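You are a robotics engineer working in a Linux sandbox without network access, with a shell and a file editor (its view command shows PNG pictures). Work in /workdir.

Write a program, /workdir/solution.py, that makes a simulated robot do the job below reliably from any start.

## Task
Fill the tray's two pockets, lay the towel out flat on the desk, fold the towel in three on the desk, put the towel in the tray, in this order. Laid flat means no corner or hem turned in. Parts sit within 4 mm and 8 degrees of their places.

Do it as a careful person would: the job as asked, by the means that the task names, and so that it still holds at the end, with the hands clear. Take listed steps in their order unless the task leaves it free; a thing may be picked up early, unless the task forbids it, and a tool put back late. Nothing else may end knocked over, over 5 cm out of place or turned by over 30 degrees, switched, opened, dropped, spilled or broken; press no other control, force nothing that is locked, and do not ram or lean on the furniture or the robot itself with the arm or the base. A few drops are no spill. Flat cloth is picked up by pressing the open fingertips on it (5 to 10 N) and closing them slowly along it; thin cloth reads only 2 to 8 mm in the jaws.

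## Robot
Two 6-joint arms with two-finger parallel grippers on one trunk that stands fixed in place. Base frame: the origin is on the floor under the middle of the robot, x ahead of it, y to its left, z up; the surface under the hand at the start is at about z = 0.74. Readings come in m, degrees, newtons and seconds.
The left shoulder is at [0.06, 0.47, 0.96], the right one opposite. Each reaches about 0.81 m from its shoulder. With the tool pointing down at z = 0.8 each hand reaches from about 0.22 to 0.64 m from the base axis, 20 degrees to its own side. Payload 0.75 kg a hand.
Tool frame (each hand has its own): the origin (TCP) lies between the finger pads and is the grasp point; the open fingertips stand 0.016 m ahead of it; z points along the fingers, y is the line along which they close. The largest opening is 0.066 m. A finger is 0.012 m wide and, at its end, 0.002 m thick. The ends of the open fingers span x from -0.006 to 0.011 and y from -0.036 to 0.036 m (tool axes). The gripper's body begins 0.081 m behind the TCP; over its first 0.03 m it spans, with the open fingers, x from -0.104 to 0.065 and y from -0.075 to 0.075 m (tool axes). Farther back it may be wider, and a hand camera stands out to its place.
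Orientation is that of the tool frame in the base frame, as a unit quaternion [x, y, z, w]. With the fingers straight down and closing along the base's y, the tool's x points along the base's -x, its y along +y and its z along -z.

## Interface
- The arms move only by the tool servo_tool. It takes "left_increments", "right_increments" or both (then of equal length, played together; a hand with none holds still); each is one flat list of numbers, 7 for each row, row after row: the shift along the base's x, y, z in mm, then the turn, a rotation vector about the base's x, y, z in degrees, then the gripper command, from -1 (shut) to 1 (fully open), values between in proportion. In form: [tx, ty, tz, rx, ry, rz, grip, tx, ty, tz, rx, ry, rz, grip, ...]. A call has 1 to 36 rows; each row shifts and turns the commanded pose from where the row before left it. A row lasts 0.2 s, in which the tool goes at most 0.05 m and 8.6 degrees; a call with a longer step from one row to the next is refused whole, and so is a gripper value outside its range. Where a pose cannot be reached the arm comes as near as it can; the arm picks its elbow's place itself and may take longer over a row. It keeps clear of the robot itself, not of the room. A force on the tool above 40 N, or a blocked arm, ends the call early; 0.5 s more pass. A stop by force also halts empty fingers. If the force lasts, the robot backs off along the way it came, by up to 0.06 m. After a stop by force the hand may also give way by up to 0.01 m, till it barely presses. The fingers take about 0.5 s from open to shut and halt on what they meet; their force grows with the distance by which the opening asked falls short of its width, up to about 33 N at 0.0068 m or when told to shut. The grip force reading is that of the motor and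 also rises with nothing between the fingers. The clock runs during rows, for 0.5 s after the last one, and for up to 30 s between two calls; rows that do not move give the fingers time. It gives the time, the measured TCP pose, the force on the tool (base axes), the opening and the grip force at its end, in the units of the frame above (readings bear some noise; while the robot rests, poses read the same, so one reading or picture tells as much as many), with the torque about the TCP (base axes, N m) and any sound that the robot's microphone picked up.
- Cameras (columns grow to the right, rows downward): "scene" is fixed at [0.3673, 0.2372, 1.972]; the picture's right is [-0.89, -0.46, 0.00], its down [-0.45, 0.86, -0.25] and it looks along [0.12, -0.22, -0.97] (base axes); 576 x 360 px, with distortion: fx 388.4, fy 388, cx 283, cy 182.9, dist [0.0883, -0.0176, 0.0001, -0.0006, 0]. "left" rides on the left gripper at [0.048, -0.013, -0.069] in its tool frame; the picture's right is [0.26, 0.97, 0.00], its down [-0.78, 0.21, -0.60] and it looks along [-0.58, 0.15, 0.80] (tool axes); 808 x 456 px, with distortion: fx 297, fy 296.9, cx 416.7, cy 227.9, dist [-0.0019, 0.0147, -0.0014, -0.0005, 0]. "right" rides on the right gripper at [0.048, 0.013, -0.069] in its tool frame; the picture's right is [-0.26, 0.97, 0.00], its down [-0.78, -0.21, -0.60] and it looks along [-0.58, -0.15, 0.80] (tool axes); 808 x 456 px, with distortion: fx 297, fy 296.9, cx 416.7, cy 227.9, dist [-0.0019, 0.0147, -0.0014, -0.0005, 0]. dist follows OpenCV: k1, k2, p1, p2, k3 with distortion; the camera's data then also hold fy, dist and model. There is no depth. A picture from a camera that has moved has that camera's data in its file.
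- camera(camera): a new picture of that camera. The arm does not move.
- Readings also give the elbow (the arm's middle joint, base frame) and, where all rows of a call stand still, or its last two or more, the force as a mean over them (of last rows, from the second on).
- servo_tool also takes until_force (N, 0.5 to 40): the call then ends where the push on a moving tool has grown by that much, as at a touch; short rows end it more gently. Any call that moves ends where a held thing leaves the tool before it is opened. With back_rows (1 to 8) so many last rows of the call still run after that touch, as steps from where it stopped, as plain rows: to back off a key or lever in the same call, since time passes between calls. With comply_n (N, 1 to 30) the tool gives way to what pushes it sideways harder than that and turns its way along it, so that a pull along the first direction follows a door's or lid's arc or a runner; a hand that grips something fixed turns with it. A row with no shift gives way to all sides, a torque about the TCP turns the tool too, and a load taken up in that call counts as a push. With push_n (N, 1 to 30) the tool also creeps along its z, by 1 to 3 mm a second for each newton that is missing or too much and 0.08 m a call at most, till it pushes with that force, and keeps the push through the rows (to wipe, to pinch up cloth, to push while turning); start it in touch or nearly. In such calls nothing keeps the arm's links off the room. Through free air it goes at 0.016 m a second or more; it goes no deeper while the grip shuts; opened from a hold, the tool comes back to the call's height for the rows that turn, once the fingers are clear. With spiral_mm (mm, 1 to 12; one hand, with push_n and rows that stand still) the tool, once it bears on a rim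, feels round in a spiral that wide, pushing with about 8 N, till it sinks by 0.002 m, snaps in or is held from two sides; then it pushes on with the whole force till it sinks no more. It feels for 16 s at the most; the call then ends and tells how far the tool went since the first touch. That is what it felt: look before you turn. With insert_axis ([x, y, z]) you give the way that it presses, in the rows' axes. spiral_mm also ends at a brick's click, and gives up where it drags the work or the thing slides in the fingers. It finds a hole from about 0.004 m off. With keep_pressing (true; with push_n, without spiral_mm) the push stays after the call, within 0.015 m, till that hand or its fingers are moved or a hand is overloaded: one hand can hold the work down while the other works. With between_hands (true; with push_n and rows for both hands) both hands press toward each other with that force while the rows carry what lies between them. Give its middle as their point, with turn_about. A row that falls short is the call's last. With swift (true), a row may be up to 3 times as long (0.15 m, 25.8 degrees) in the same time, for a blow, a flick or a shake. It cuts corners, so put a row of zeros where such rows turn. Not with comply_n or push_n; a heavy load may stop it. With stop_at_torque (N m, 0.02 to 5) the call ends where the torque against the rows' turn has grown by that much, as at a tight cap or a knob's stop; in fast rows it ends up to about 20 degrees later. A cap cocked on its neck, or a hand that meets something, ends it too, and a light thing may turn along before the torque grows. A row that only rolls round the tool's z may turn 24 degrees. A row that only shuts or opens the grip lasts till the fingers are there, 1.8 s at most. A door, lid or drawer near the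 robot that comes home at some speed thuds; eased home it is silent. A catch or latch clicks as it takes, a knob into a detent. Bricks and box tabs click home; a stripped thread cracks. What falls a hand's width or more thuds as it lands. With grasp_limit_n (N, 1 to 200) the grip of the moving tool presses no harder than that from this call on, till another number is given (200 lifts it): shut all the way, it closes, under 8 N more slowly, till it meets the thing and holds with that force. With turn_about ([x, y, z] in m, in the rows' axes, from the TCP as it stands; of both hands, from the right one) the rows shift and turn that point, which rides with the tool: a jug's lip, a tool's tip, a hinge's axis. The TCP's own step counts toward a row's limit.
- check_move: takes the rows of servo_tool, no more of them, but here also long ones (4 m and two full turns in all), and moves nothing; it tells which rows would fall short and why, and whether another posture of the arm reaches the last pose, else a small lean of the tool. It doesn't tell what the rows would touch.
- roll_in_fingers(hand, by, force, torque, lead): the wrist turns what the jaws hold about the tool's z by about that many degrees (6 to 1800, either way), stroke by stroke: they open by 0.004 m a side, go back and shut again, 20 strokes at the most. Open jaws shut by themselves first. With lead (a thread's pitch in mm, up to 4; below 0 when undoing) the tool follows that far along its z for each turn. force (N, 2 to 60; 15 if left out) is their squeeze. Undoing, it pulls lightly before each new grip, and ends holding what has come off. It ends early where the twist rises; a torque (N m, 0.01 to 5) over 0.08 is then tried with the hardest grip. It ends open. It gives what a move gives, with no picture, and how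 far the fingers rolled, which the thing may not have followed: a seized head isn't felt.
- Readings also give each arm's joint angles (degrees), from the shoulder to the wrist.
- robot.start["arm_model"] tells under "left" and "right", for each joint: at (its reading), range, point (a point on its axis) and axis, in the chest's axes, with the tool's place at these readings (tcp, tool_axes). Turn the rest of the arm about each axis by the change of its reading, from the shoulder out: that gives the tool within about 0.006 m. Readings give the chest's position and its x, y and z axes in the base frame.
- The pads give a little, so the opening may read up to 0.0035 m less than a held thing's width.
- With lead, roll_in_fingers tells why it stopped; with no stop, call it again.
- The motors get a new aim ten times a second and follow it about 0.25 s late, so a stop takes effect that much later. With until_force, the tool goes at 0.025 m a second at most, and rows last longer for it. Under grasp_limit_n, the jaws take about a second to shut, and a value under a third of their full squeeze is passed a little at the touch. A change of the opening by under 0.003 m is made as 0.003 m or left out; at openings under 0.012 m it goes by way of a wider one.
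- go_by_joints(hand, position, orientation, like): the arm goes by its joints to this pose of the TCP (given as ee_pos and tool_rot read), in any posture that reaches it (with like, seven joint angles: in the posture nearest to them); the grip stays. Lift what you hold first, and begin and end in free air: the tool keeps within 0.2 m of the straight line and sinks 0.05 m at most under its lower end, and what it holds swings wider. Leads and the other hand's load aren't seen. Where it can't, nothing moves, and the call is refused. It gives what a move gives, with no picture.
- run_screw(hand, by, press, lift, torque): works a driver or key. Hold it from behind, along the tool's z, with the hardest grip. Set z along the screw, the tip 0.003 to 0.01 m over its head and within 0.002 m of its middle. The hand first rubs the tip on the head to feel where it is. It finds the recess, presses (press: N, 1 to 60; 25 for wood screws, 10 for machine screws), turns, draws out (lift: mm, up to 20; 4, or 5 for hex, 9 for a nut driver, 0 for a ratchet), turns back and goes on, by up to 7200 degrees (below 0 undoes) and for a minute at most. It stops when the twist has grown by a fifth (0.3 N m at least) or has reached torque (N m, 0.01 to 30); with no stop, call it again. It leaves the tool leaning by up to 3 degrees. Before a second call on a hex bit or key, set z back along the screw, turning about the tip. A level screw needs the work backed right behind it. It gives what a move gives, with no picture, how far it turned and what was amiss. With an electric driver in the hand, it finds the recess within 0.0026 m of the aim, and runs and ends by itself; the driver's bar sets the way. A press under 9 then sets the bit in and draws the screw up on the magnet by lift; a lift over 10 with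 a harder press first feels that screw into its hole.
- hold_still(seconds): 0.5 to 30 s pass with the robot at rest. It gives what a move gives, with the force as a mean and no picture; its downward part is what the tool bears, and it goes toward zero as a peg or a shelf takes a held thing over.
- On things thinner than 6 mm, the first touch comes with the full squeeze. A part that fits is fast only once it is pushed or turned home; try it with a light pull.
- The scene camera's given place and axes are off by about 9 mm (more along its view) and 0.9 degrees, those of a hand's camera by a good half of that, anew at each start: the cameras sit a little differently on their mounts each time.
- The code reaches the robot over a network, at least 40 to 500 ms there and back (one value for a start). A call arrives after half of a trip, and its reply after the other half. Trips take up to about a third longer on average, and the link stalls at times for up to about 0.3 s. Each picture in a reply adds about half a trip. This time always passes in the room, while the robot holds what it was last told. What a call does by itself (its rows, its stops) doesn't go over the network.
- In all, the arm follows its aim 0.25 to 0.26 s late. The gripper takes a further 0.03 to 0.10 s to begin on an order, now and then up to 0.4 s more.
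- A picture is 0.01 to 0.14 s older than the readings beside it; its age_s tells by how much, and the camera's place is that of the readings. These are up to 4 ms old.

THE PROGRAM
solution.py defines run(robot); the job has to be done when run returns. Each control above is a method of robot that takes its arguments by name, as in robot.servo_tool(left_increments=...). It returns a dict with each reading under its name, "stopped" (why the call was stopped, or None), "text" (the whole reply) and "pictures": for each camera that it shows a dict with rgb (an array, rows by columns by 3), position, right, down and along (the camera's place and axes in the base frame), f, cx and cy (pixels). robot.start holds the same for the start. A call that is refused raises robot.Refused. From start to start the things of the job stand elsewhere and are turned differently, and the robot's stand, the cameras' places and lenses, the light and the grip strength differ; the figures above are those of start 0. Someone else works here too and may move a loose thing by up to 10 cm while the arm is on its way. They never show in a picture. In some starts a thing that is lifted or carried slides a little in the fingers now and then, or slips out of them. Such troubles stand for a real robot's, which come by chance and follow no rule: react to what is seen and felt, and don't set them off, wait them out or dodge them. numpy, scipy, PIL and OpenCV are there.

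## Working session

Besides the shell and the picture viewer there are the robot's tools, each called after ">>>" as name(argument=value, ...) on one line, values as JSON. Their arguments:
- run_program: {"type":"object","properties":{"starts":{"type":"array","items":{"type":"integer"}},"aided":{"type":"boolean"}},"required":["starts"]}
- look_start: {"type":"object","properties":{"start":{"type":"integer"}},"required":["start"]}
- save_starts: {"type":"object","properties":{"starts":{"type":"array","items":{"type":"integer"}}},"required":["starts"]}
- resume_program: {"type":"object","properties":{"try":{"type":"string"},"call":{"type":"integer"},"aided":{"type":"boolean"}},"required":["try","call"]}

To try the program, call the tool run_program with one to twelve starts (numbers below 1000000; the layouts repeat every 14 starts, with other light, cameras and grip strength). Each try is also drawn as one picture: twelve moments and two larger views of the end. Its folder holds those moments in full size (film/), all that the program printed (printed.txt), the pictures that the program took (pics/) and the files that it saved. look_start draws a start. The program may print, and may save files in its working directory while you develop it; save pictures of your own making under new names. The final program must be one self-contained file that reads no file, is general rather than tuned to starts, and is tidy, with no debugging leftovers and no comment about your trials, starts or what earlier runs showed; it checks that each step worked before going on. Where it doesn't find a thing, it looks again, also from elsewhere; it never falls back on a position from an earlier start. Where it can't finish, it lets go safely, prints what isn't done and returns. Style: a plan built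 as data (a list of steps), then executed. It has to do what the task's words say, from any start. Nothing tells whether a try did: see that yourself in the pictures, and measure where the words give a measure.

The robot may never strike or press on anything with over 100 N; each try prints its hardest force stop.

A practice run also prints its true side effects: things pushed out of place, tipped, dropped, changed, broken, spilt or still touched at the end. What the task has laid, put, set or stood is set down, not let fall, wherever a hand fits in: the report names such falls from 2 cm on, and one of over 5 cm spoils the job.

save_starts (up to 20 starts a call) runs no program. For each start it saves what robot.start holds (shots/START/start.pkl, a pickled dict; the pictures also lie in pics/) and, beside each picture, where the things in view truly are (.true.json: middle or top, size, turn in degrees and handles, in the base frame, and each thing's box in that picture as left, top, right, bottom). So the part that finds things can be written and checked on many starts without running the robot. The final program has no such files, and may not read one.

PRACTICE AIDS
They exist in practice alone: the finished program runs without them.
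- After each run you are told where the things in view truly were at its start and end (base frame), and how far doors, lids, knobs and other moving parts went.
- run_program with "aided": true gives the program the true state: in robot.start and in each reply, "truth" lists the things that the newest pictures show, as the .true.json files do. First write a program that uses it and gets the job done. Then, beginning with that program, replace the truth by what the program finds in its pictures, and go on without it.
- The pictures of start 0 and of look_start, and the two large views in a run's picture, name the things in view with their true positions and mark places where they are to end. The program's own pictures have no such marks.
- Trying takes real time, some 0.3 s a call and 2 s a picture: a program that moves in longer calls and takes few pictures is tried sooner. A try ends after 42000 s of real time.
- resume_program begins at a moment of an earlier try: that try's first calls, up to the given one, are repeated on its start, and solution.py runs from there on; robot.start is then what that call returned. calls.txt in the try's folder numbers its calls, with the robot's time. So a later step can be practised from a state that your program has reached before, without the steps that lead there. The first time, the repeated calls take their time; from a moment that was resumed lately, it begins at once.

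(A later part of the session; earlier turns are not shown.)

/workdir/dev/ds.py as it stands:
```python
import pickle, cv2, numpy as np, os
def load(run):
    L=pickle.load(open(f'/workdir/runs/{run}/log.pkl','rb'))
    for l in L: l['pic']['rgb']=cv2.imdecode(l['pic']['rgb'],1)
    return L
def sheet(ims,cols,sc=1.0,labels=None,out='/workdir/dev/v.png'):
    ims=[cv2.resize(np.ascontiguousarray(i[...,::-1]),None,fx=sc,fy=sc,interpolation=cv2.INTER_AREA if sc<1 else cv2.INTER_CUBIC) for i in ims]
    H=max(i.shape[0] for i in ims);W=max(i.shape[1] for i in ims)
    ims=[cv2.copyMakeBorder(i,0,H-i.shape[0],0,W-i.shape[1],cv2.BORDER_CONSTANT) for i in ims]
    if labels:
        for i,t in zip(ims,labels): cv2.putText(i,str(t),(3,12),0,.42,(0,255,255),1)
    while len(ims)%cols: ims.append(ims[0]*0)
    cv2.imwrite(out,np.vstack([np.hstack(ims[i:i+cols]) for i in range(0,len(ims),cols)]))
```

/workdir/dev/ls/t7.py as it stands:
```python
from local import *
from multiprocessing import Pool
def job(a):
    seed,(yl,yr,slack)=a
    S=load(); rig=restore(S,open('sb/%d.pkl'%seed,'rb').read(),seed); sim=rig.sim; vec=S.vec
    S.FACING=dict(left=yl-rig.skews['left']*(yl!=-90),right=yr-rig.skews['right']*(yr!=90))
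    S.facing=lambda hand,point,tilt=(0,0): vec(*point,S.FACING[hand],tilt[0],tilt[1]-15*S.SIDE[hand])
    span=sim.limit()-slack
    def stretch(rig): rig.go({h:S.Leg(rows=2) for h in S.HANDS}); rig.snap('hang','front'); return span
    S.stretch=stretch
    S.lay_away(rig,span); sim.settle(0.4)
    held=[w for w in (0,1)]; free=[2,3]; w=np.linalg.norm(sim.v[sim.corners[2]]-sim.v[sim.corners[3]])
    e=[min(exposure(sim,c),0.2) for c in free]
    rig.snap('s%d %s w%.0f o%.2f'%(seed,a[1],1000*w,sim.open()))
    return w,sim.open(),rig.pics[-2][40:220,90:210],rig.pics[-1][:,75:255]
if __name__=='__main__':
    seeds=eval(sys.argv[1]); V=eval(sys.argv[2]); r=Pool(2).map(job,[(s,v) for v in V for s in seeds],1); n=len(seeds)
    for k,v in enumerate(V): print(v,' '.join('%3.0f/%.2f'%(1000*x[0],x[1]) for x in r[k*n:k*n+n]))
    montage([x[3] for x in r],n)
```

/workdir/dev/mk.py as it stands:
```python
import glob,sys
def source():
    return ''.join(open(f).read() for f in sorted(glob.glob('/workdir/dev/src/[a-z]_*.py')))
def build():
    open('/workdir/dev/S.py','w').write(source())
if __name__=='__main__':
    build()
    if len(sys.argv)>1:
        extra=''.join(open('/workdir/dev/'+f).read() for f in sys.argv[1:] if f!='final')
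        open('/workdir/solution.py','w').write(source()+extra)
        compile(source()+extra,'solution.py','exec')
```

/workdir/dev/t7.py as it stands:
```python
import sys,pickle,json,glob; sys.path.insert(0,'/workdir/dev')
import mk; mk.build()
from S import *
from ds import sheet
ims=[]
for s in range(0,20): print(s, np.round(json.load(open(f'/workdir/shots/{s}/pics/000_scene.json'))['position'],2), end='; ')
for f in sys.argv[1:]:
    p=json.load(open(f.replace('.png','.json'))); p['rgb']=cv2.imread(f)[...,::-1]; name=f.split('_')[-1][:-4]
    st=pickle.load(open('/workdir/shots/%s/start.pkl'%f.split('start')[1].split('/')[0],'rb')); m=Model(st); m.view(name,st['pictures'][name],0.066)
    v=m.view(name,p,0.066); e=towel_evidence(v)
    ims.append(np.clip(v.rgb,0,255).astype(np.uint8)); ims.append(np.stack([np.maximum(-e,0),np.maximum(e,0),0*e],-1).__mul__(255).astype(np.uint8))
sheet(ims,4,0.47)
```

View /workdir/dev/v.png

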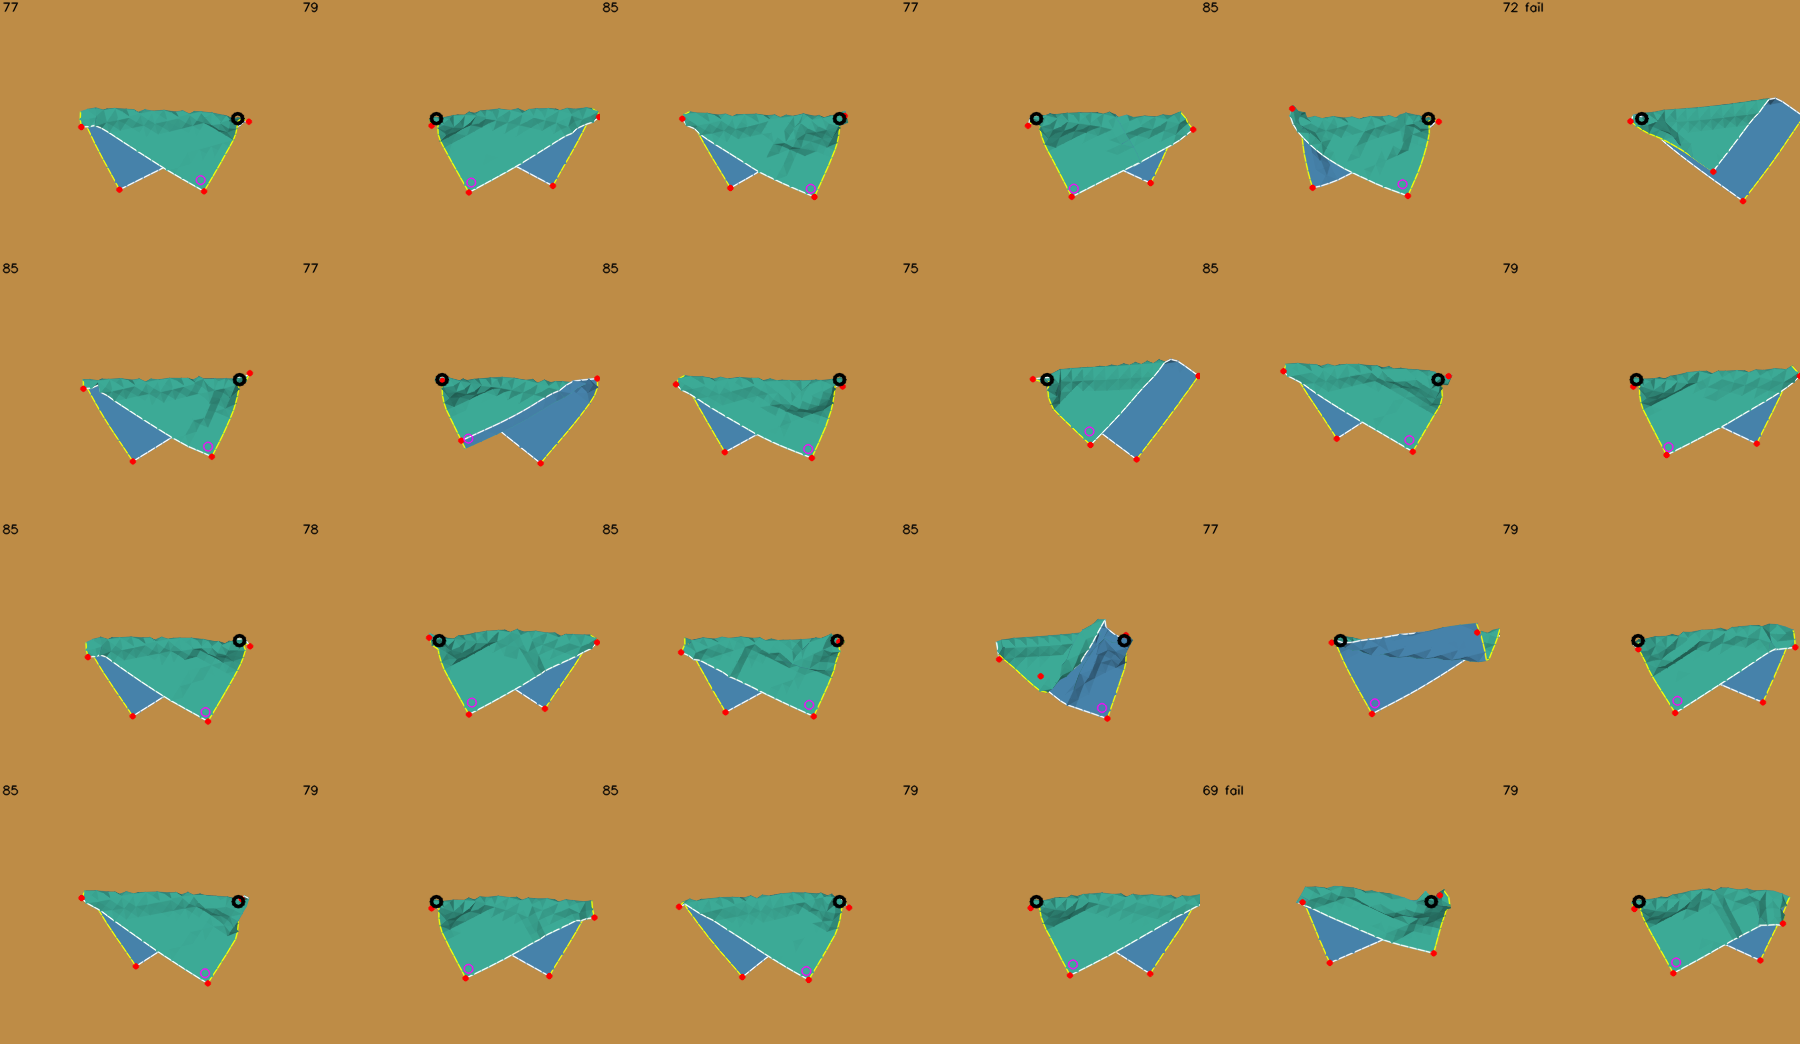

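```bash
cd /workdir/dev/ls && sed -i 's/return w,sim.open(),rig.pics\[-2\]\[40:220,90:210\],rig.pics\[-1\]\[:,75:255\]/return w,sim.open(),0,cv2.resize(rig.pics[-1][:,95:255],None,fx=0.7,fy=0.7,interpolation=3)/' t7.py && time timeout 578 python3 t7.py "[0,1,2,3,4,6,7,8,10,11,12,13,14,17,18,19]" "[(-90,90,0.005),(-45,45,0.005),(0,0,0.005),(-90,90,0.025),(-45,45,0.025),(0,0,0.025)]"
```

```text
(-90, 90, 0.005) 268/0.81 277/1.01 221/0.88 277/0.79 277/0.89 266/0.78 172/0.65 277/1.01 277/0.90 277/0.84 275/0.79 277/0.77 265/0.95 232/0.70 277/0.84 277/0.95
(-45, 45, 0.005) 277/0.79 277/0.88 277/0.79 277/0.84 264/0.84 238/0.81 180/0.63 225/0.88 277/0.78 277/0.85 260/0.88 277/0.79 277/0.91 272/0.88 277/0.84 277/0.88
(0, 0, 0.005) 277/0.96 277/1.01 277/0.79 277/0.85 265/0.83 218/0.83 182/0.68 277/0.90 277/0.84 277/1.01 273/0.82 277/0.85 186/0.84 267/0.80 277/0.90 277/1.01
(-90, 90, 0.025) 267/0.91 277/0.99 277/1.01 267/0.74 216/0.87 202/0.70 130/0.51 277/1.01 277/0.73 277/1.01 220/0.64 211/0.91 196/0.92 277/0.87 275/0.79 277/1.01
(-45, 45, 0.025) 277/0.79 277/1.01 277/0.86 268/0.83 261/0.82 255/0.77 161/0.62 277/1.01 272/0.76 277/1.01 234/0.72 277/0.97 277/1.01 277/0.93 277/0.85 277/1.01
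(0, 0, 0.025) 277/1.01 277/1.01 277/0.85 277/0.85 277/0.93 195/0.76 160/0.65 225/0.88 269/0.87 277/1.01 277/0.84 277/0.86 186/0.78 277/1.01 277/0.90 277/1.01
real	7m27.677s
user	14m38.250s
sys	0m1.803s
```

View /workdir/dev/v.png

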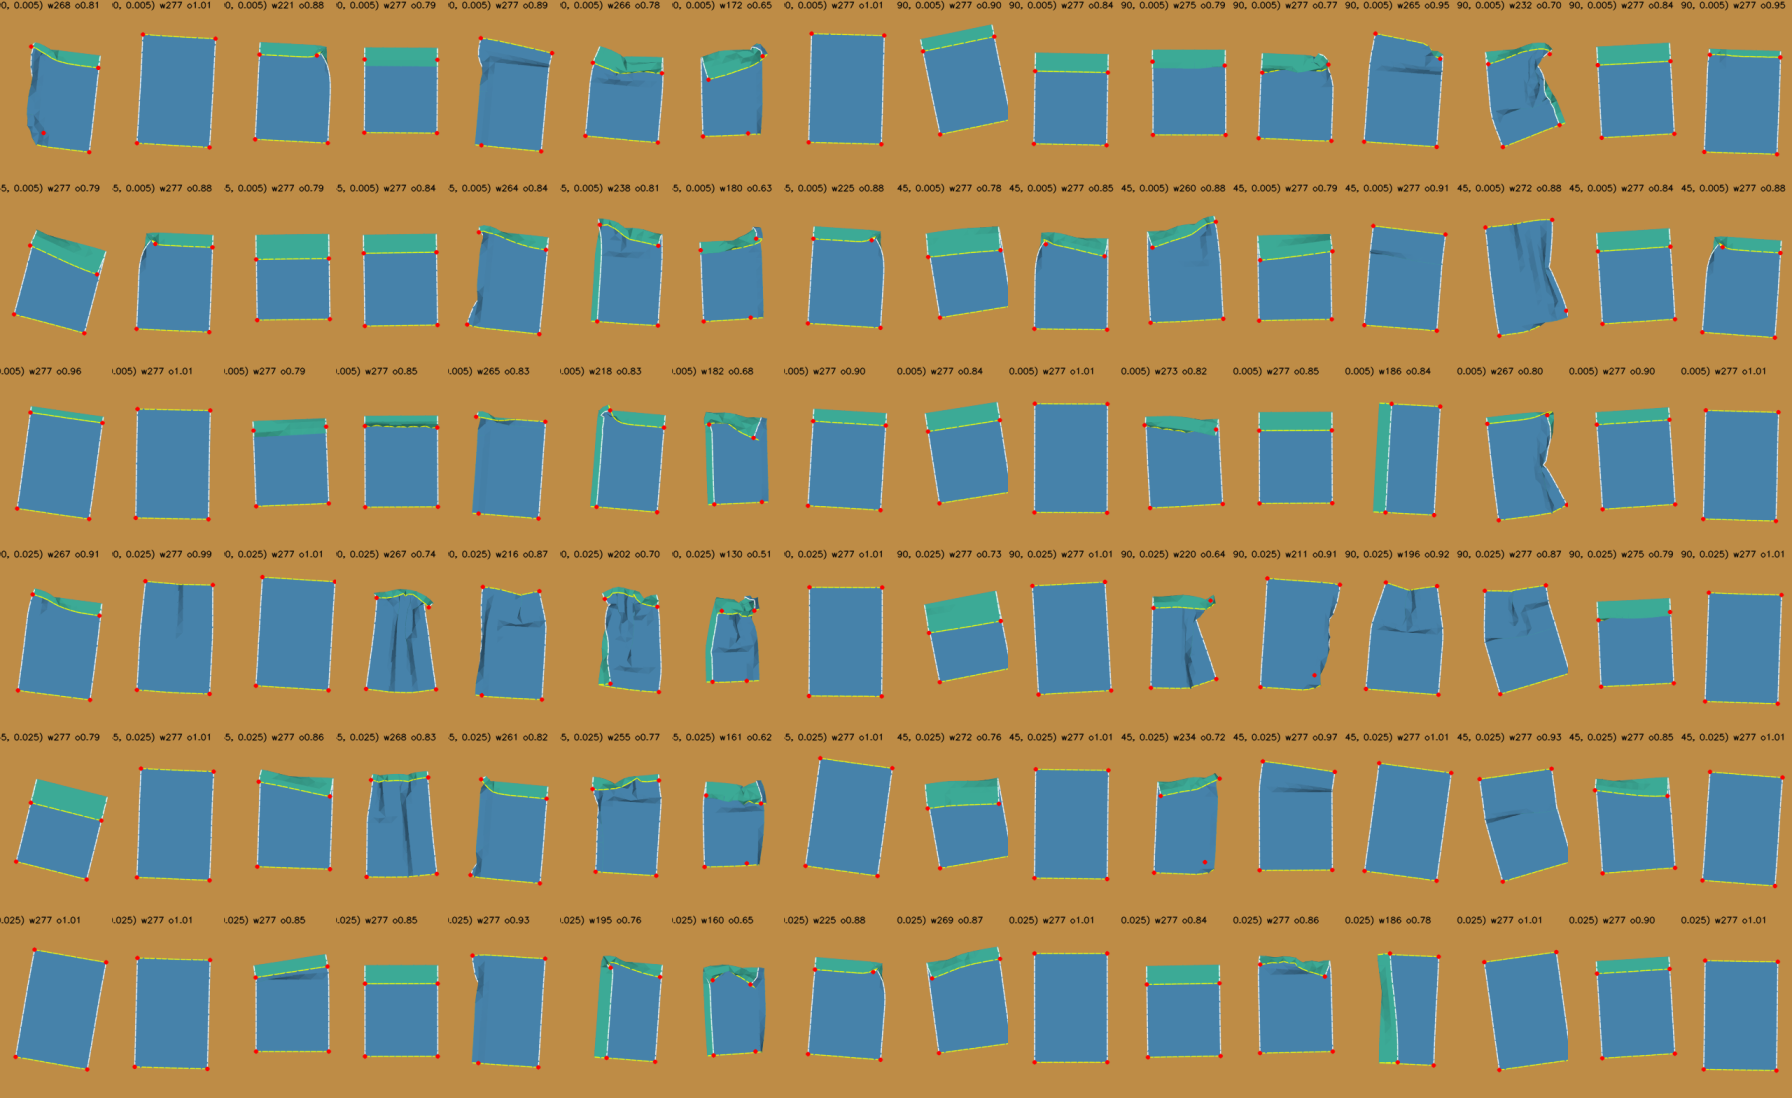

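```bash
cd /workdir && wc -l dev/src/*.py && cat dev/src/g_towel.py
```

```text
  192 dev/src/a_geometry.py
  349 dev/src/b_model.py
  204 dev/src/c_parts_sight.py
  114 dev/src/c_towel_sight.py
  269 dev/src/d_rig.py
  315 dev/src/e_parts.py
  543 dev/src/g_towel.py
   72 dev/src/z_plan.py
 2058 total


# ---------------------------------------------------------------- pinching cloth

FINGERTIP = vec(0.005, 0, 0.0155)
FACING = {hand: -90 * SIDE[hand] for hand in HANDS}
DEEPEST_Z, HELD_LOW_Z = DESK_Z - 0.0035, DESK_Z + 0.029
TIP_DEPTH, HEM_DEPTH, HEM_MARGIN = 0.025, 0.035, 0.019
NEAREST_HEM = 0.258
LEAST_CLOTH = 0.0025
FIRM_PRESS = 13.0
ARM_GIVE = 0.0019  # metres for each newton, with the hand a metre from the shoulder


@dataclass
class Pinch:
    """The open jaws press down in a pose and shut while the hand slides, so that one finger can stay in place."""
    pose: np.ndarray
    opening: float
    slide: np.ndarray
    skew: float


def pinch_at(arm, point, yaw, leeway, z=DESK_Z + 0.0005, least=0, opening=OPEN, slide=(0.0, 0.0), roll=0.0):
    """The pinch that shuts on a point with the least lean and the least skew from a yaw; None if out of reach."""
    bearing = bearing_of(arm.hand, point)
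    choices = [(abs(skew) / 2 + abs(lean), skew, lean) for skew in range(-leeway, leeway + 1, 5) for lean in range(-32, 33, 2)
               if abs(wrap(yaw - skew - bearing)) < 158 and (lean >= least or not least)]
    for _, skew, lean in sorted(choices):
        taken = bearing + wrap(yaw - skew - bearing)
        pose = leaning((*(point - slide), z), taken, lean, roll * np.sign(np.dot(slide, toward(taken + 90))))
        pose[:3] -= axes_of(pose) @ FINGERTIP
        if arm.reaches(moved(pose, z=0.002), opening) and arm.reaches(moved(pose, *slide, 0.04), 0):
            return Pinch(pose, opening, vec(*slide), skew)
    return None


def tip_pinch(arm, corner, deeper=0.0):
    """Gathers a tip from both sides, with the cloth running ahead of the hand; a narrow tip farther in."""
    depth = TIP_DEPTH + deeper + 0.02 * (corner.angle < 45)
    return pinch_at(arm, corner.point + depth * corner.inward, heading(corner.inward), 45)


def hem_pinch(arm, corner, partner, deeper):
    """Gathers the hem that runs from a corner to its partner: the inner finger stays, the outer one sweeps it in."""
    along = corner.side_toward(partner)
    inward = across(along) * np.sign(across(along) @ corner.inward)
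    point = corner.point + HEM_MARGIN * along + (HEM_DEPTH + deeper) * inward
    least = 12 if norm(partner - corner.point) > 0.24 else 22
    pinches = (pinch_at(arm, point, heading(along), 30, least=least, opening=0.05, slide=0.024 * inward, roll=roll)
               for roll in (5, 1))
    return next(filter(None, pinches), None)


def too_near(outline):
    """By how much the near hem lies too close to the robot for a pinch of the usual depth."""
    return max(NEAREST_HEM - min(corner.point[0] for corner in outline.box()[NEAR].values()), 0.0)


def end_pinches(rig, end):
    """A choice of pinches for both hands, at the two corners of an end that is about as wide as the towel."""
    def choose(outline, deeper):
        corners = outline.box()[end]
        if not 0.19 < norm(corners['left'].point - corners['right'].point) < TOWEL_WIDTH + 0.03:
            return dict.fromkeys(HANDS)
        deeper = too_near(outline) * (end == NEAR)
        return {hand: hem_pinch(arm, corners[hand], corners[OTHER[hand]].point, deeper) for hand, arm in rig.arms.items()}
    return choose


def overview(rig, z=DESK_Z + CLOTH / 2):
    """Looks down on the towel from both sides, and again from elsewhere until its whole rim has been seen."""
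    places = [rig.towel.centre] if rig.towel.found else []
    for place in places + [vec(0.45, 0.0), vec(0.5, 0.3), vec(0.3, 0.0), vec(0.45, -0.3)]:
        x, y = np.clip(place, (0.3, -0.3), (0.45, 0.3))
        rig.travel({hand: arm.reaching(leaning((x, SIDE[hand] * max(SIDE[hand] * y + 0.2, 0.08), 1.05), FACING[hand], 8))
                    for hand, arm in rig.arms.items()}, OPEN)
        rig.towel = Outline(rig.model, [rig.look(name) for name in (*HANDS, 'scene')], z)
        if rig.towel.found and rig.towel.guesswork < 0.012:
            break
    if not rig.towel.found:
        raise Trouble('the towel is not to be seen')
    return rig.towel


def release(rig, sweeps):
    """Opens the jaws a little and sweeps the gathered cloth out flat, each hand in its own direction."""
    ways = {}
    for hand, direction in sweeps.items():
        pose = rig.arms[hand].pose
        ways[hand] = [Leg(jaw=0.03, rows=2), Leg(moved(pose, *(0.03 * direction), 0.003), rows=3),
                      Leg(moved(pose, *(0.04 * direction), 0.06), rows=2)]
    rig.go(ways)


def press(rig, pinches):
    """Sets the open fingertips on the cloth, and lowers them further until they press firmly."""
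    rig.bear({hand: [Leg(moved(pinch.pose, z=0.045), pinch.opening), Leg(moved(pinch.pose, z=0.014), rows=2),
                     Leg(pinch.pose, rows=3), Leg()] for hand, pinch in pinches.items()})
    if any(norm(rig.arms[hand].tool[0][:2] - pinch.pose[:2]) > 0.02 for hand, pinch in pinches.items()):
        raise Trouble('a hand does not get to the towel')
    for _ in range(5):
        depths = {}
        for hand in pinches:
            pose, force = rig.arms[hand].pose, rig.arms[hand].force[2]
            wanted = (FIRM_PRESS - force) * ARM_GIVE * norm(pose[:2] - SHOULDER[hand][:2]) ** 2
            depths[hand] = min(wanted, pose[2] + axes_of(pose)[2] @ FINGERTIP - DEEPEST_Z)
        if max(depths.values()) < 0.001:
            break
        rig.bear({hand: Leg(moved(rig.arms[hand].pose, z=-depth), rows=2) for hand, depth in depths.items() if depth > 0})


def shut_on_cloth(rig, pinches):
    """Shuts the pressed jaws slowly and lifts them a little; unless all hold a fold, puts it down again."""
    shut = {hand: moved(rig.arms[hand].pose, *pinch.slide) for hand, pinch in pinches.items()}
    rig.skews.update({hand: pinch.skew for hand, pinch in pinches.items()})
    try:
        rig.go({hand: [Leg(pose, 0.0, rows=7), Leg(rows=2), Leg(moved(pose, z=0.045), rows=3)] for hand, pose in shut.items()})
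        if all(rig.arms[hand].width > LEAST_CLOTH for hand in pinches):
            return True
    except Halt:
        pass
    rig.go({hand: Leg(moved(pose, z=0.016), rows=2) for hand, pose in shut.items()})
    release(rig, {hand: -unit(pinch.slide) for hand, pinch in pinches.items()})
    return False


def grasp(rig, choose, look, outline=None):
    """Takes the cloth by the pinches that choose finds on an outline, once a close look has borne them out."""
    deeper = 0.0
    for _ in range(4):
        outline = outline or look(rig)
        first = choose(outline, deeper) if outline.found else {None: None}
        if None in first.values():
            raise Trouble('the towel offers no hold where one is needed')
        rig.travel({hand: rig.arms[hand].reaching(moved(pinch.pose, *(-0.035 * toward(pinch.pose[3])), 0.082))
                    for hand, pinch in first.items()}, OPEN)
        closer = Outline(rig.model, outline.views + [rig.look(hand) for hand in first], outline.z)
        pinches, outline = choose(closer, deeper) if closer.found else {None: None}, None
        if None in pinches.values() or any(norm(pinches[hand].pose[:2] - first[hand].pose[:2]) > 0.03 for hand in first):
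            continue
        press(rig, pinches)
        if shut_on_cloth(rig, pinches):
            rig.towel, rig.let_go_at = closer, None
            return pinches
        deeper += 0.01
    raise Trouble('the fingers get no hold of the towel')


def draw(rig, lines, step=0.045, rest=0):
    """Draws held cloth along one line of poses for each hand, then rests for some rows."""
    ways = {hand: [rig.arms[hand].pose] for hand in lines}
    for goals in zip(*lines.values()):
        goals = {hand: rig.arms[hand].reaching(goal) for hand, goal in zip(lines, goals)}
        count = int(np.ceil(max(norm(goals[hand][:3] - way[-1][:3]) for hand, way in ways.items()) / step + 1e-6))
        for hand, way in ways.items():
            way += [rig.arms[hand].reaching(pose) for pose in np.linspace(way[-1], goals[hand], count + 1)[1:]]
    rig.go({hand: way[1:] + [Leg(rows=rest)] * bool(rest) for hand, way in ways.items()}, step=step + 0.001)


def facing(hand, point, tilt=(0.0, 0.0)):
    """The pose of a hand that faces the other one; it leans in, so that their bodies keep apart."""
    return leaning(point, FACING[hand], 15) + vec(0, 0, 0, 0, *tilt)


def abreast(way, span):
    """The lines of both hands for a way of the point between them, given by x, z and the fingers' tilt toward x."""
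    return {hand: [facing(hand, (x, SIDE[hand] * span / 2, z), (tilt, 0)) for x, z, tilt in way] for hand in HANDS}


def span_of(rig):
    return norm(rig.arms['left'].tool[0] - rig.arms['right'].tool[0])


# ---------------------------------------------------------------- opening the towel

TRAIL_ENDS = {'left': vec(0.68, 0.24), 'right': vec(0.45, 0.1)}
# Along the trail: the share of its way, and how much of the hanging towel has come down on the desk by then.
TRAIL = ((0.0, -0.04), (0.52, 0.06), (0.86, 0.235), (1.0, 0.5))
CORNER_HANG, FULL_HANG = 0.395, 0.455
SLACK_DIAGONAL, SLACK_WIDTH = 0.385, 0.225
WATCHING = {'left': leaning((0.33, 0.14, 1.05), -90, 25), 'right': leaning((0.3, -0.42, 0.92), 92, 70)}
SHEET = Grid((0.04, -0.17), (0.54, 0.17), 0.002)


def hanging_x(rig):
    """How near to the robot the towel can hang and still be over the desk."""
    return max(rig.model.desk[0, 0] + 0.03, 0.25)


def trail_line(rig, hand):
    return vec(hanging_x(rig) + 0.02, -0.11), TRAIL_ENDS[hand]


def holding(rig, hand, point, course):
    """The pose in which the held cloth runs from the fingers along a course, as far as the wrist can turn."""
    bearing = bearing_of(hand, point)
    return leaning(point, bearing + np.clip(wrap(course - bearing) - rig.skews[hand], -150, 150))


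def silhouette(rig, hand):
    """What hangs from a hand, as the other one's camera sees it: rows run downward and columns along x."""
    view = rig.look(OTHER[hand])
    points = rig.arms[hand].tool[0] + vec(0, 0.015, 0) + SHEET.xy @ np.array([(0, 0, -1.0), (1.0, 0, 0)])
    return largest_patch(sample(towel_evidence(view) * (1 - view.hidden), view.camera.project(points)) > 0.5)


def hoist(rig, hand):
    """Lifts the towel until it hangs free from one hand, which turns on the way while the arm is still bent."""
    top, end = trail_line(rig, hand)
    if rig.arms[hand].pose[2] < 1.1:
        draw(rig, {hand: [holding(rig, hand, (0.38, 0.17 * SIDE[hand], 1.1), heading(top - end))]})
    way = ((*(top + vec(0.03, 0.1 * SIDE[hand])), 1.28), (*top, 1.28))
    draw(rig, {hand: [holding(rig, hand, point, heading(top - end)) for point in way]}, rest=5)


def trail(rig, hand, stages):
    """Lands the hanging towel on a slant, back upward, so that its lowest corner is dragged out behind."""
    top, end = trail_line(rig, hand)
    landing = [(*(top + share * (end - top)), DESK_Z + max(rig.hang - landed, 0.05)) for share, landed in stages]
    draw(rig, {hand: [holding(rig, hand, point, heading(top - end)) for point in landing]})


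def drop(rig, hands):
    """Lets go of cloth that is held just above the desk."""
    rig.go({hand: [Leg(jaw=0.045, rows=2), moved(rig.arms[hand].pose, *(-0.002 * rig.arms[hand].pose[4:]), 0.07)] for hand in hands})


def put_down(rig, hand):
    pose = rig.arms[hand].pose
    draw(rig, {hand: [moved(pose, z=min(DESK_Z + 0.05 - pose[2], 0))]})
    drop(rig, [hand])
    rig.let_go_at = pose[:2]


def lay_aside(rig, hand):
    rig.park([OTHER[hand]])
    hoist(rig, hand)
    trail(rig, hand, TRAIL)
    put_down(rig, hand)


def take_body(rig, hand, outline, aim):
    """Takes the towel well within its rim, as near to a point as the hand gets."""
    depth = ndimage.distance_transform_edt(outline.mask) * MAP.cell
    core = MAP.xy[depth >= min(0.03, depth.max())]
    strain = np.maximum(norm(core - SHOULDER[hand][:2]) - 0.62, 0) + np.maximum(NEAREST_HEM - core[:, 0], 0)
    core = core[np.argsort(norm(core - aim) + 20 * strain)]
    for number, point in enumerate(core[:1200:400]):
        pinch = pinch_at(rig.arms[hand], point, bearing_of(hand, point) + 30 * number, 45, DESK_Z + 0.02, opening=0.05)
        if pinch is not None:
            rig.travel({hand: rig.arms[hand].reaching(moved(pinch.pose, z=0.13))}, OPEN)
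            press(rig, {hand: pinch})
            if shut_on_cloth(rig, {hand: pinch}):
                return
    raise Trouble('the fingers get no hold of the towel')


def fetch(rig, outline):
    """The right hand brings the towel from its own side of the desk to the middle."""
    rig.park(['left'])
    take_body(rig, 'right', outline, outline.centre)
    pose = rig.arms['right'].pose
    draw(rig, {'right': [moved(pose, z=1.2 - pose[2])]})
    rig.hang = TOWEL_WIDTH
    lay_aside(rig, 'right')
    rig.let_go_at = None


def take_corner(rig):
    """The left hand takes the tip that stands out most; only from a true corner does the towel hang at full length.

    A towel that hangs shorter is trailed, which drags a true corner out for the next try. Now and
    then the hand takes the towel just anywhere, which shakes out folds that keep the corners hidden.
    """
    def pinch_of(corner, deeper=0.0):
        return next(filter(None, (tip_pinch(rig.arms['left'], corner, deeper + more) for more in (0, 0.012, 0.024))), None)

    def choose(outline, deeper):
        corner = outline.corner(norm(outline.rim - origin) - (norm(outline.rim - tip.point) > 0.04))
        return {'left': pinch_of(corner, deeper)}

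    def look(rig):
        overview(rig)
        rig.travel({'right': WATCHING['right']}, OPEN)
        return rig.towel

    rig.searches['corner'] += 1
    outline = look(rig)
    is_far = outline.centre[1] < 0 and norm(outline.rim - SHOULDER['left'][:2]).min() > 0.6
    if is_far or rig.model.over_tray(outline.centre, 0.03):
        fetch(rig, outline)
        outline = look(rig)
    origin = outline.centre if rig.let_go_at is None else rig.let_go_at
    tip = next(filter(pinch_of, outline.tips(norm(outline.rim - origin), 0.04)[:3]), None)
    if tip is None or rig.searches['corner'] % 4 == 0:
        take_body(rig, 'left', outline, rig.model.random.choice(outline.rim))
    else:
        grasp(rig, choose, look, outline)
    hoist(rig, 'left')
    rig.hang = min(SHEET.xs[silhouette(rig, 'left').any(1)].max(initial=TOWEL_WIDTH), FULL_HANG)
    if rig.hang < CORNER_HANG:
        raise Trouble('the towel hangs too short for that')
    rig.searches['corner'] = 0


def peek(hand, point):
    """A way to look at one spot with a free hand while the other holds the towel."""
    def look(rig):
        back = point - 0.06 * toward(bearing_of(hand, point))
        rig.travel({hand: rig.arms[hand].reaching(outward(hand, (*back, 0.98), -8))}, OPEN)
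        return Outline(rig.model, [rig.look(hand), rig.look('scene')])
    return look


def take_tail(rig):
    """The right hand takes the corner that trails farthest behind the left one."""
    def choose(outline, deeper):
        return {'right': tip_pinch(rig.arms['right'], outline.corner(outline.rim @ behind), deeper)}

    top, end = trail_line(rig, 'left')
    behind = unit(top - end)
    trail(rig, 'left', TRAIL[:-1])
    grasp(rig, choose, peek('right', top - 0.16 * behind))


def lay_diagonal(rig, span, y, lifts):
    """Lifts the towel by two opposite corners and lays it down about y, so that the other two point at the robot."""
    def lines(*way):
        return {hand: [holding(rig, hand, (x, y + SIDE[hand] * span / 2, z), FACING[hand]) for x, z in way] for hand in HANDS}

    x = hanging_x(rig) - 0.005
    draw(rig, {hand: [moved(rig.arms[hand].pose, z=lifts[hand]), *line] for hand, line in lines((x, 1.15)).items()}, rest=5)
    draw(rig, lines((x, 1.02), (x + 0.06, 0.96), (x + 0.19, 0.84), (0.565, 0.815)))


def take_neighbour(rig):
    """Lays the towel down folded along its diagonal; one hand then changes to the upper flap, which opens it like a book."""
    def choose(outline, deeper):
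        tips = [tip for tip in outline.tips(outline.rim @ toward(165 * SIDE[holder]), 0.02)
                if tip.point[0] < held[0] - 0.08 and tip.inward[0] > 0 and norm(tip.point - held[:2]) < 0.27]
        nearest = min(tips, key=lambda tip: norm(tip.point - held[:2]), default=None)
        return {taker: nearest and tip_pinch(rig.arms[taker], nearest, deeper)}

    span, aside = min(span_of(rig) + 0.04, SLACK_DIAGONAL), 0.055
    lay_diagonal(rig, span, -aside, {'left': 0.15, 'right': 0.27})
    holder = Outline(rig.model, [rig.look('scene')]).upper_flap(-aside)
    if holder == 'right':
        lay_diagonal(rig, span, aside, dict.fromkeys(HANDS, 0.1))
    taker, held = OTHER[holder], rig.arms[holder].pose
    rig.go({holder: rig.arms[holder].reaching(vec(*held[:4], 0, -25 * SIDE[holder]))})
    drop(rig, [taker])
    grasp(rig, choose, peek(taker, vec(held[0] - 0.2, 0.04 * SIDE[holder])))


def stretch(rig):
    """Draws the hands apart until the hem between them is nearly straight, or until it holds them back."""
    for _ in range(7):
        asked = rig.arms['left'].pose[1] - rig.arms['right'].pose[1]
        if asked > SLACK_WIDTH - 0.002 or asked - span_of(rig) > 0.011:
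            break
        more = min(0.014, SLACK_WIDTH - asked) / 2
        rig.go({hand: Leg(moved(arm.pose, y=SIDE[hand] * more), rows=2) for hand, arm in rig.arms.items()}, touching=True)
    return min(asked, span_of(rig))


def lay_away(rig, span):
    """Hangs the towel by the held hem and lays it down from near to far, so that its free corners come to lie near."""
    x = hanging_x(rig)
    lines = abreast([(0.38, 1.19, 5), (x, 1.19, 0)], span)
    draw(rig, {hand: [moved(rig.arms[hand].pose, z=0.15), *line] for hand, line in lines.items()}, rest=4)
    span = stretch(rig)
    draw(rig, abreast([(x + 0.02, 1.16, 0), (x + 0.14, 1.1, 5), (x + 0.25, 0.98, 5), (x + 0.35, 0.86, 10), (0.66, 0.79, 10)], span))
    drop(rig, HANDS)


def lay_toward(rig, span, x):
    """Hangs the towel by the held hem, lays it down from far to near until the hands are at x, and sweeps the hem out."""
    draw(rig, abreast([(rig.arms['left'].pose[0], 0.95, 0), (0.55, 1.16, 0), (0.697, 1.14, 0)], span), rest=4)
    draw(rig, abreast([(0.645, 1.11, 0), (x + 0.205, 1.0, 0), (x + 0.065, 0.84, -10), (x, HELD_LOW_Z + 0.001, -20)], span))
    release(rig, {hand: vec(-1, 0.25 * SIDE[hand]) for hand in HANDS})


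def spread(rig):
    lay_away(rig, min(span_of(rig), SLACK_WIDTH))


def lies_ready(rig, outline):
    """Whether the towel lies flat on the desk, square before the robot and within reach."""
    left, right = (corner.point for corner in outline.box()[NEAR].values())
    x, y = (left + right) / 2
    return (outline.is_flat and too_near(outline) < 0.016 and np.all(rig.model.on_desk([left, right], -0.006))
            and x < 0.35 and abs(y) < 0.04 and abs(left[0] - right[0]) < 0.03)


def flatten(rig):
    """Takes the near corners and lays the towel down afresh, end for end unless they are clean, until it lies ready."""
    for number in range(9):
        outline = overview(rig)
        if lies_ready(rig, outline):
            return
        if outline.area < 0.5 * TOWEL_LENGTH * TOWEL_WIDTH or number == 8:
            break
        grasp(rig, end_pinches(rig, NEAR), overview, outline)
        left, right = rig.towel.box()[NEAR].values()
        lengths, widths, _ = rig.towel.measures()
        if left.is_clean and right.is_clean and widths[1] > TOWEL_WIDTH - 0.016 and max(lengths) > 0.315 and number % 4 != 3:
            lay_toward(rig, span_of(rig) - 0.002, max(rig.model.desk[0, 0] + 0.07, 0.325) + too_near(rig.towel))
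        else:
            lay_away(rig, span_of(rig) - 0.002)
    raise Trouble('the towel does not lie flat')


# ---------------------------------------------------------------- folding the towel

HALF_FOLDED = 0.292
FOLDED = HALF_FOLDED / 2 + 0.004
STACK_Z = DESK_Z + 2 * CLOTH
FOLD_TILT = -10


def fold_over(rig, landings, direction, depth, reach, layers, angles):
    """Swings a hem that is held at a given depth along an arc of a given reach, and lays its corners on their landings."""
    lines = {}
    for hand, landing in landings.items():
        end = landing - depth * direction + HEM_MARGIN * unit(landings[OTHER[hand]] - landing)
        lines[hand] = [facing(hand, (*(end - reach * (1 + toward(angle)[0]) * direction),
                                     HELD_LOW_Z + layers * CLOTH * angle / 180 + 0.8 * reach * toward(angle)[1]),
                              FOLD_TILT * direction) for angle in angles]
    draw(rig, lines, step=0.03)
    release(rig, dict.fromkeys(HANDS, direction))


def fold_near_third(rig):
    """Lifts the near end, pulls the far end within reach, and lays the near third over the middle."""
    grasp(rig, end_pinches(rig, NEAR), overview, rig.towel)
    span, aim = span_of(rig) - 0.002, max(rig.model.desk[0, 0] + HALF_FOLDED + 0.025, 0.555)
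    draw(rig, abreast([(0.29, 0.85, 0), (aim - 0.31, 0.93, 0)], span), step=0.03, rest=2)
    pulled = Outline(rig.model, [rig.look('scene')])
    far = pulled.rim[(pulled.rim[:, 0] > 0.45) & (np.abs(pulled.rim[:, 1]) < 0.1)]
    far_x = np.median(far[:, 0]) if len(far) else 0.0
    if abs(far_x - aim) > 0.04:
        far_x = aim
    flap, depth = TOWEL_LENGTH - HALF_FOLDED, HEM_DEPTH + too_near(rig.towel)
    landings = {hand: vec(far_x - HALF_FOLDED + flap, SIDE[hand] * (span / 2 + HEM_MARGIN)) for hand in HANDS}
    fold_over(rig, landings, vec(1, 0), depth, flap - depth + 0.005, 1, (80, 110, 140, 165, 180))
    if not overview(rig).is_oblong(HALF_FOLDED + vec(-0.018, 0.022), TOWEL_WIDTH + vec(-0.015, 0.02), 0.016):
        raise Trouble('the first fold is askew')


def fold_far_third(rig):
    """Lays the far third over the other two."""
    grasp(rig, end_pinches(rig, FAR), overview, rig.towel)
    box = rig.towel.box()
    length = np.mean([box[NEAR][hand].point - box[FAR][hand].point for hand in HANDS], 0)
    direction = unit(length)
    landings = {hand: box[FAR][hand].point + ((box[NEAR][hand].point - box[FAR][hand].point) @ direction - 0.006) * direction
                for hand in HANDS}
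    fold_over(rig, landings, direction, HEM_DEPTH, norm(length) / 2 - HEM_DEPTH - 0.003, 2, (35, 60, 90, 120, 150, 180))


def is_folded(outline, slack=0.0):
    sizes = (FOLDED + vec(-0.027, 0.022 + slack), TOWEL_WIDTH + vec(-0.018 - slack, 0.025 + slack))
    return outline.found and any(outline.is_oblong(*order, 0.02 + slack) for order in (sizes, sizes[::-1]))


def view_of_stack(rig):
    """Looks down on the folded towel; in the tray, whose walls hide it from the sides, only from right above."""
    if not (rig.towel.found and rig.model.over_tray(rig.towel.centre)):
        overview(rig, STACK_Z)
    if rig.model.over_tray(rig.towel.centre):
        look_into_tray(rig)
    return rig.towel


def check_folds(rig):
    if not is_folded(view_of_stack(rig)):
        raise Trouble('the folds are askew')


# ---------------------------------------------------------------- stowing the towel

END_DEPTH = 0.047
SHOWING = leaning((0.33, -0.15, 1.09), 0)
# The hand's way into the tray: x in the tray's frame, z, the fingers' tilt, and how much of the towel still hangs.
STOWING_WAY = ((-0.1, 1.09, 0, 1.0), (-0.1, 1.02, 0, 1.0), (-0.05, 0.985, 0, 0.85), (0.035, 0.89, 0, 0.45),
               (0.082, 0.815, 10, 0.1), (0.108, 0.784, 12, 0.0))


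def view_of_tray(rig, place=(0.0, 0.0), lean=-10):
    """Looks down into the tray, having found it anew if it is not where it was."""
    for _ in range(2):
        above = leaning((*rig.model.from_tray(place), 1.05), rig.model.tray[2] - 90, lean)
        rig.travel({'right': rig.arms['right'].reaching(above)}, OPEN)
        view = rig.look('right')
        if refit_tray(rig, view):
            return view
        survey(rig)
    raise Trouble('the tray is not to be seen')


def look_into_tray(rig):
    rig.towel = Outline(rig.model, [view_of_tray(rig), view_of_tray(rig, (0.09, 0.04), -20)], TRAY_FLOOR_Z + 3 * CLOTH)


def hanging_offsets(rig):
    """How far along x the middle of the hanging towel's upper and lower end lie from the right hand."""
    rig.travel({'left': WATCHING['left']}, OPEN)
    towel = silhouette(rig, 'right')
    rows = np.flatnonzero(towel.sum(1) * SHEET.cell > 0.7 * FOLDED)[:-8]
    if not 0.1 < len(rows) * SHEET.cell < TOWEL_WIDTH + 0.02:
        raise Trouble('the towel does not hang folded from the hand')
    middles = towel[rows] @ SHEET.ys / towel[rows].sum(1)
    return np.polyval(np.polyfit(SHEET.xs[rows], middles, 1), (0.0, TOWEL_WIDTH - 0.03))


def stow(rig):
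    """Takes the folded towel by one end and lays it into the tray from near to far."""
    def choose(outline, deeper):
        end, inward = outline.short_end()
        return {'right': pinch_at(rig.arms['right'], end + END_DEPTH * inward, heading(inward) - 90, 0, DESK_Z + 0.009,
                                  slide=0.024 * inward, roll=6)}

    model = rig.model
    rig.travel({'left': WATCHING['left']}, OPEN)
    view_of_tray(rig)
    pinch = grasp(rig, choose, view_of_stack, rig.towel)['right']
    start, inward = rig.arms['right'].pose, unit(pinch.slide)
    draw(rig, {'right': [moved(start, *(0.06 * inward), 0.12), moved(start, *(0.08 * inward), 0.29), SHOWING]})
    upper, lower = hanging_offsets(rig)
    line = [vec(*model.from_tray((x, -upper - hanging * (lower - upper))), z, model.tray[2] + 90, *(tilt * toward(model.tray[2])))
            for x, z, tilt, hanging in STOWING_WAY]
    draw(rig, {'right': line[:1]}, step=0.02, rest=6)
    draw(rig, {'right': line[1:]}, step=0.025)
    release(rig, {'right': 0.7 * toward(model.tray[2])})
    if not lies_in_tray(rig):
        raise Trouble('the towel does not lie neatly within the tray')


def lies_in_tray(rig):
    look_into_tray(rig)
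    rim = rig.model.to_tray(rig.towel.rim)
    return is_folded(rig.towel, 0.01) and rim[:, 0].min() > BLOCK_END - 0.012 and np.all(np.abs(rim) < TRAY_HALF + 0.002)
```

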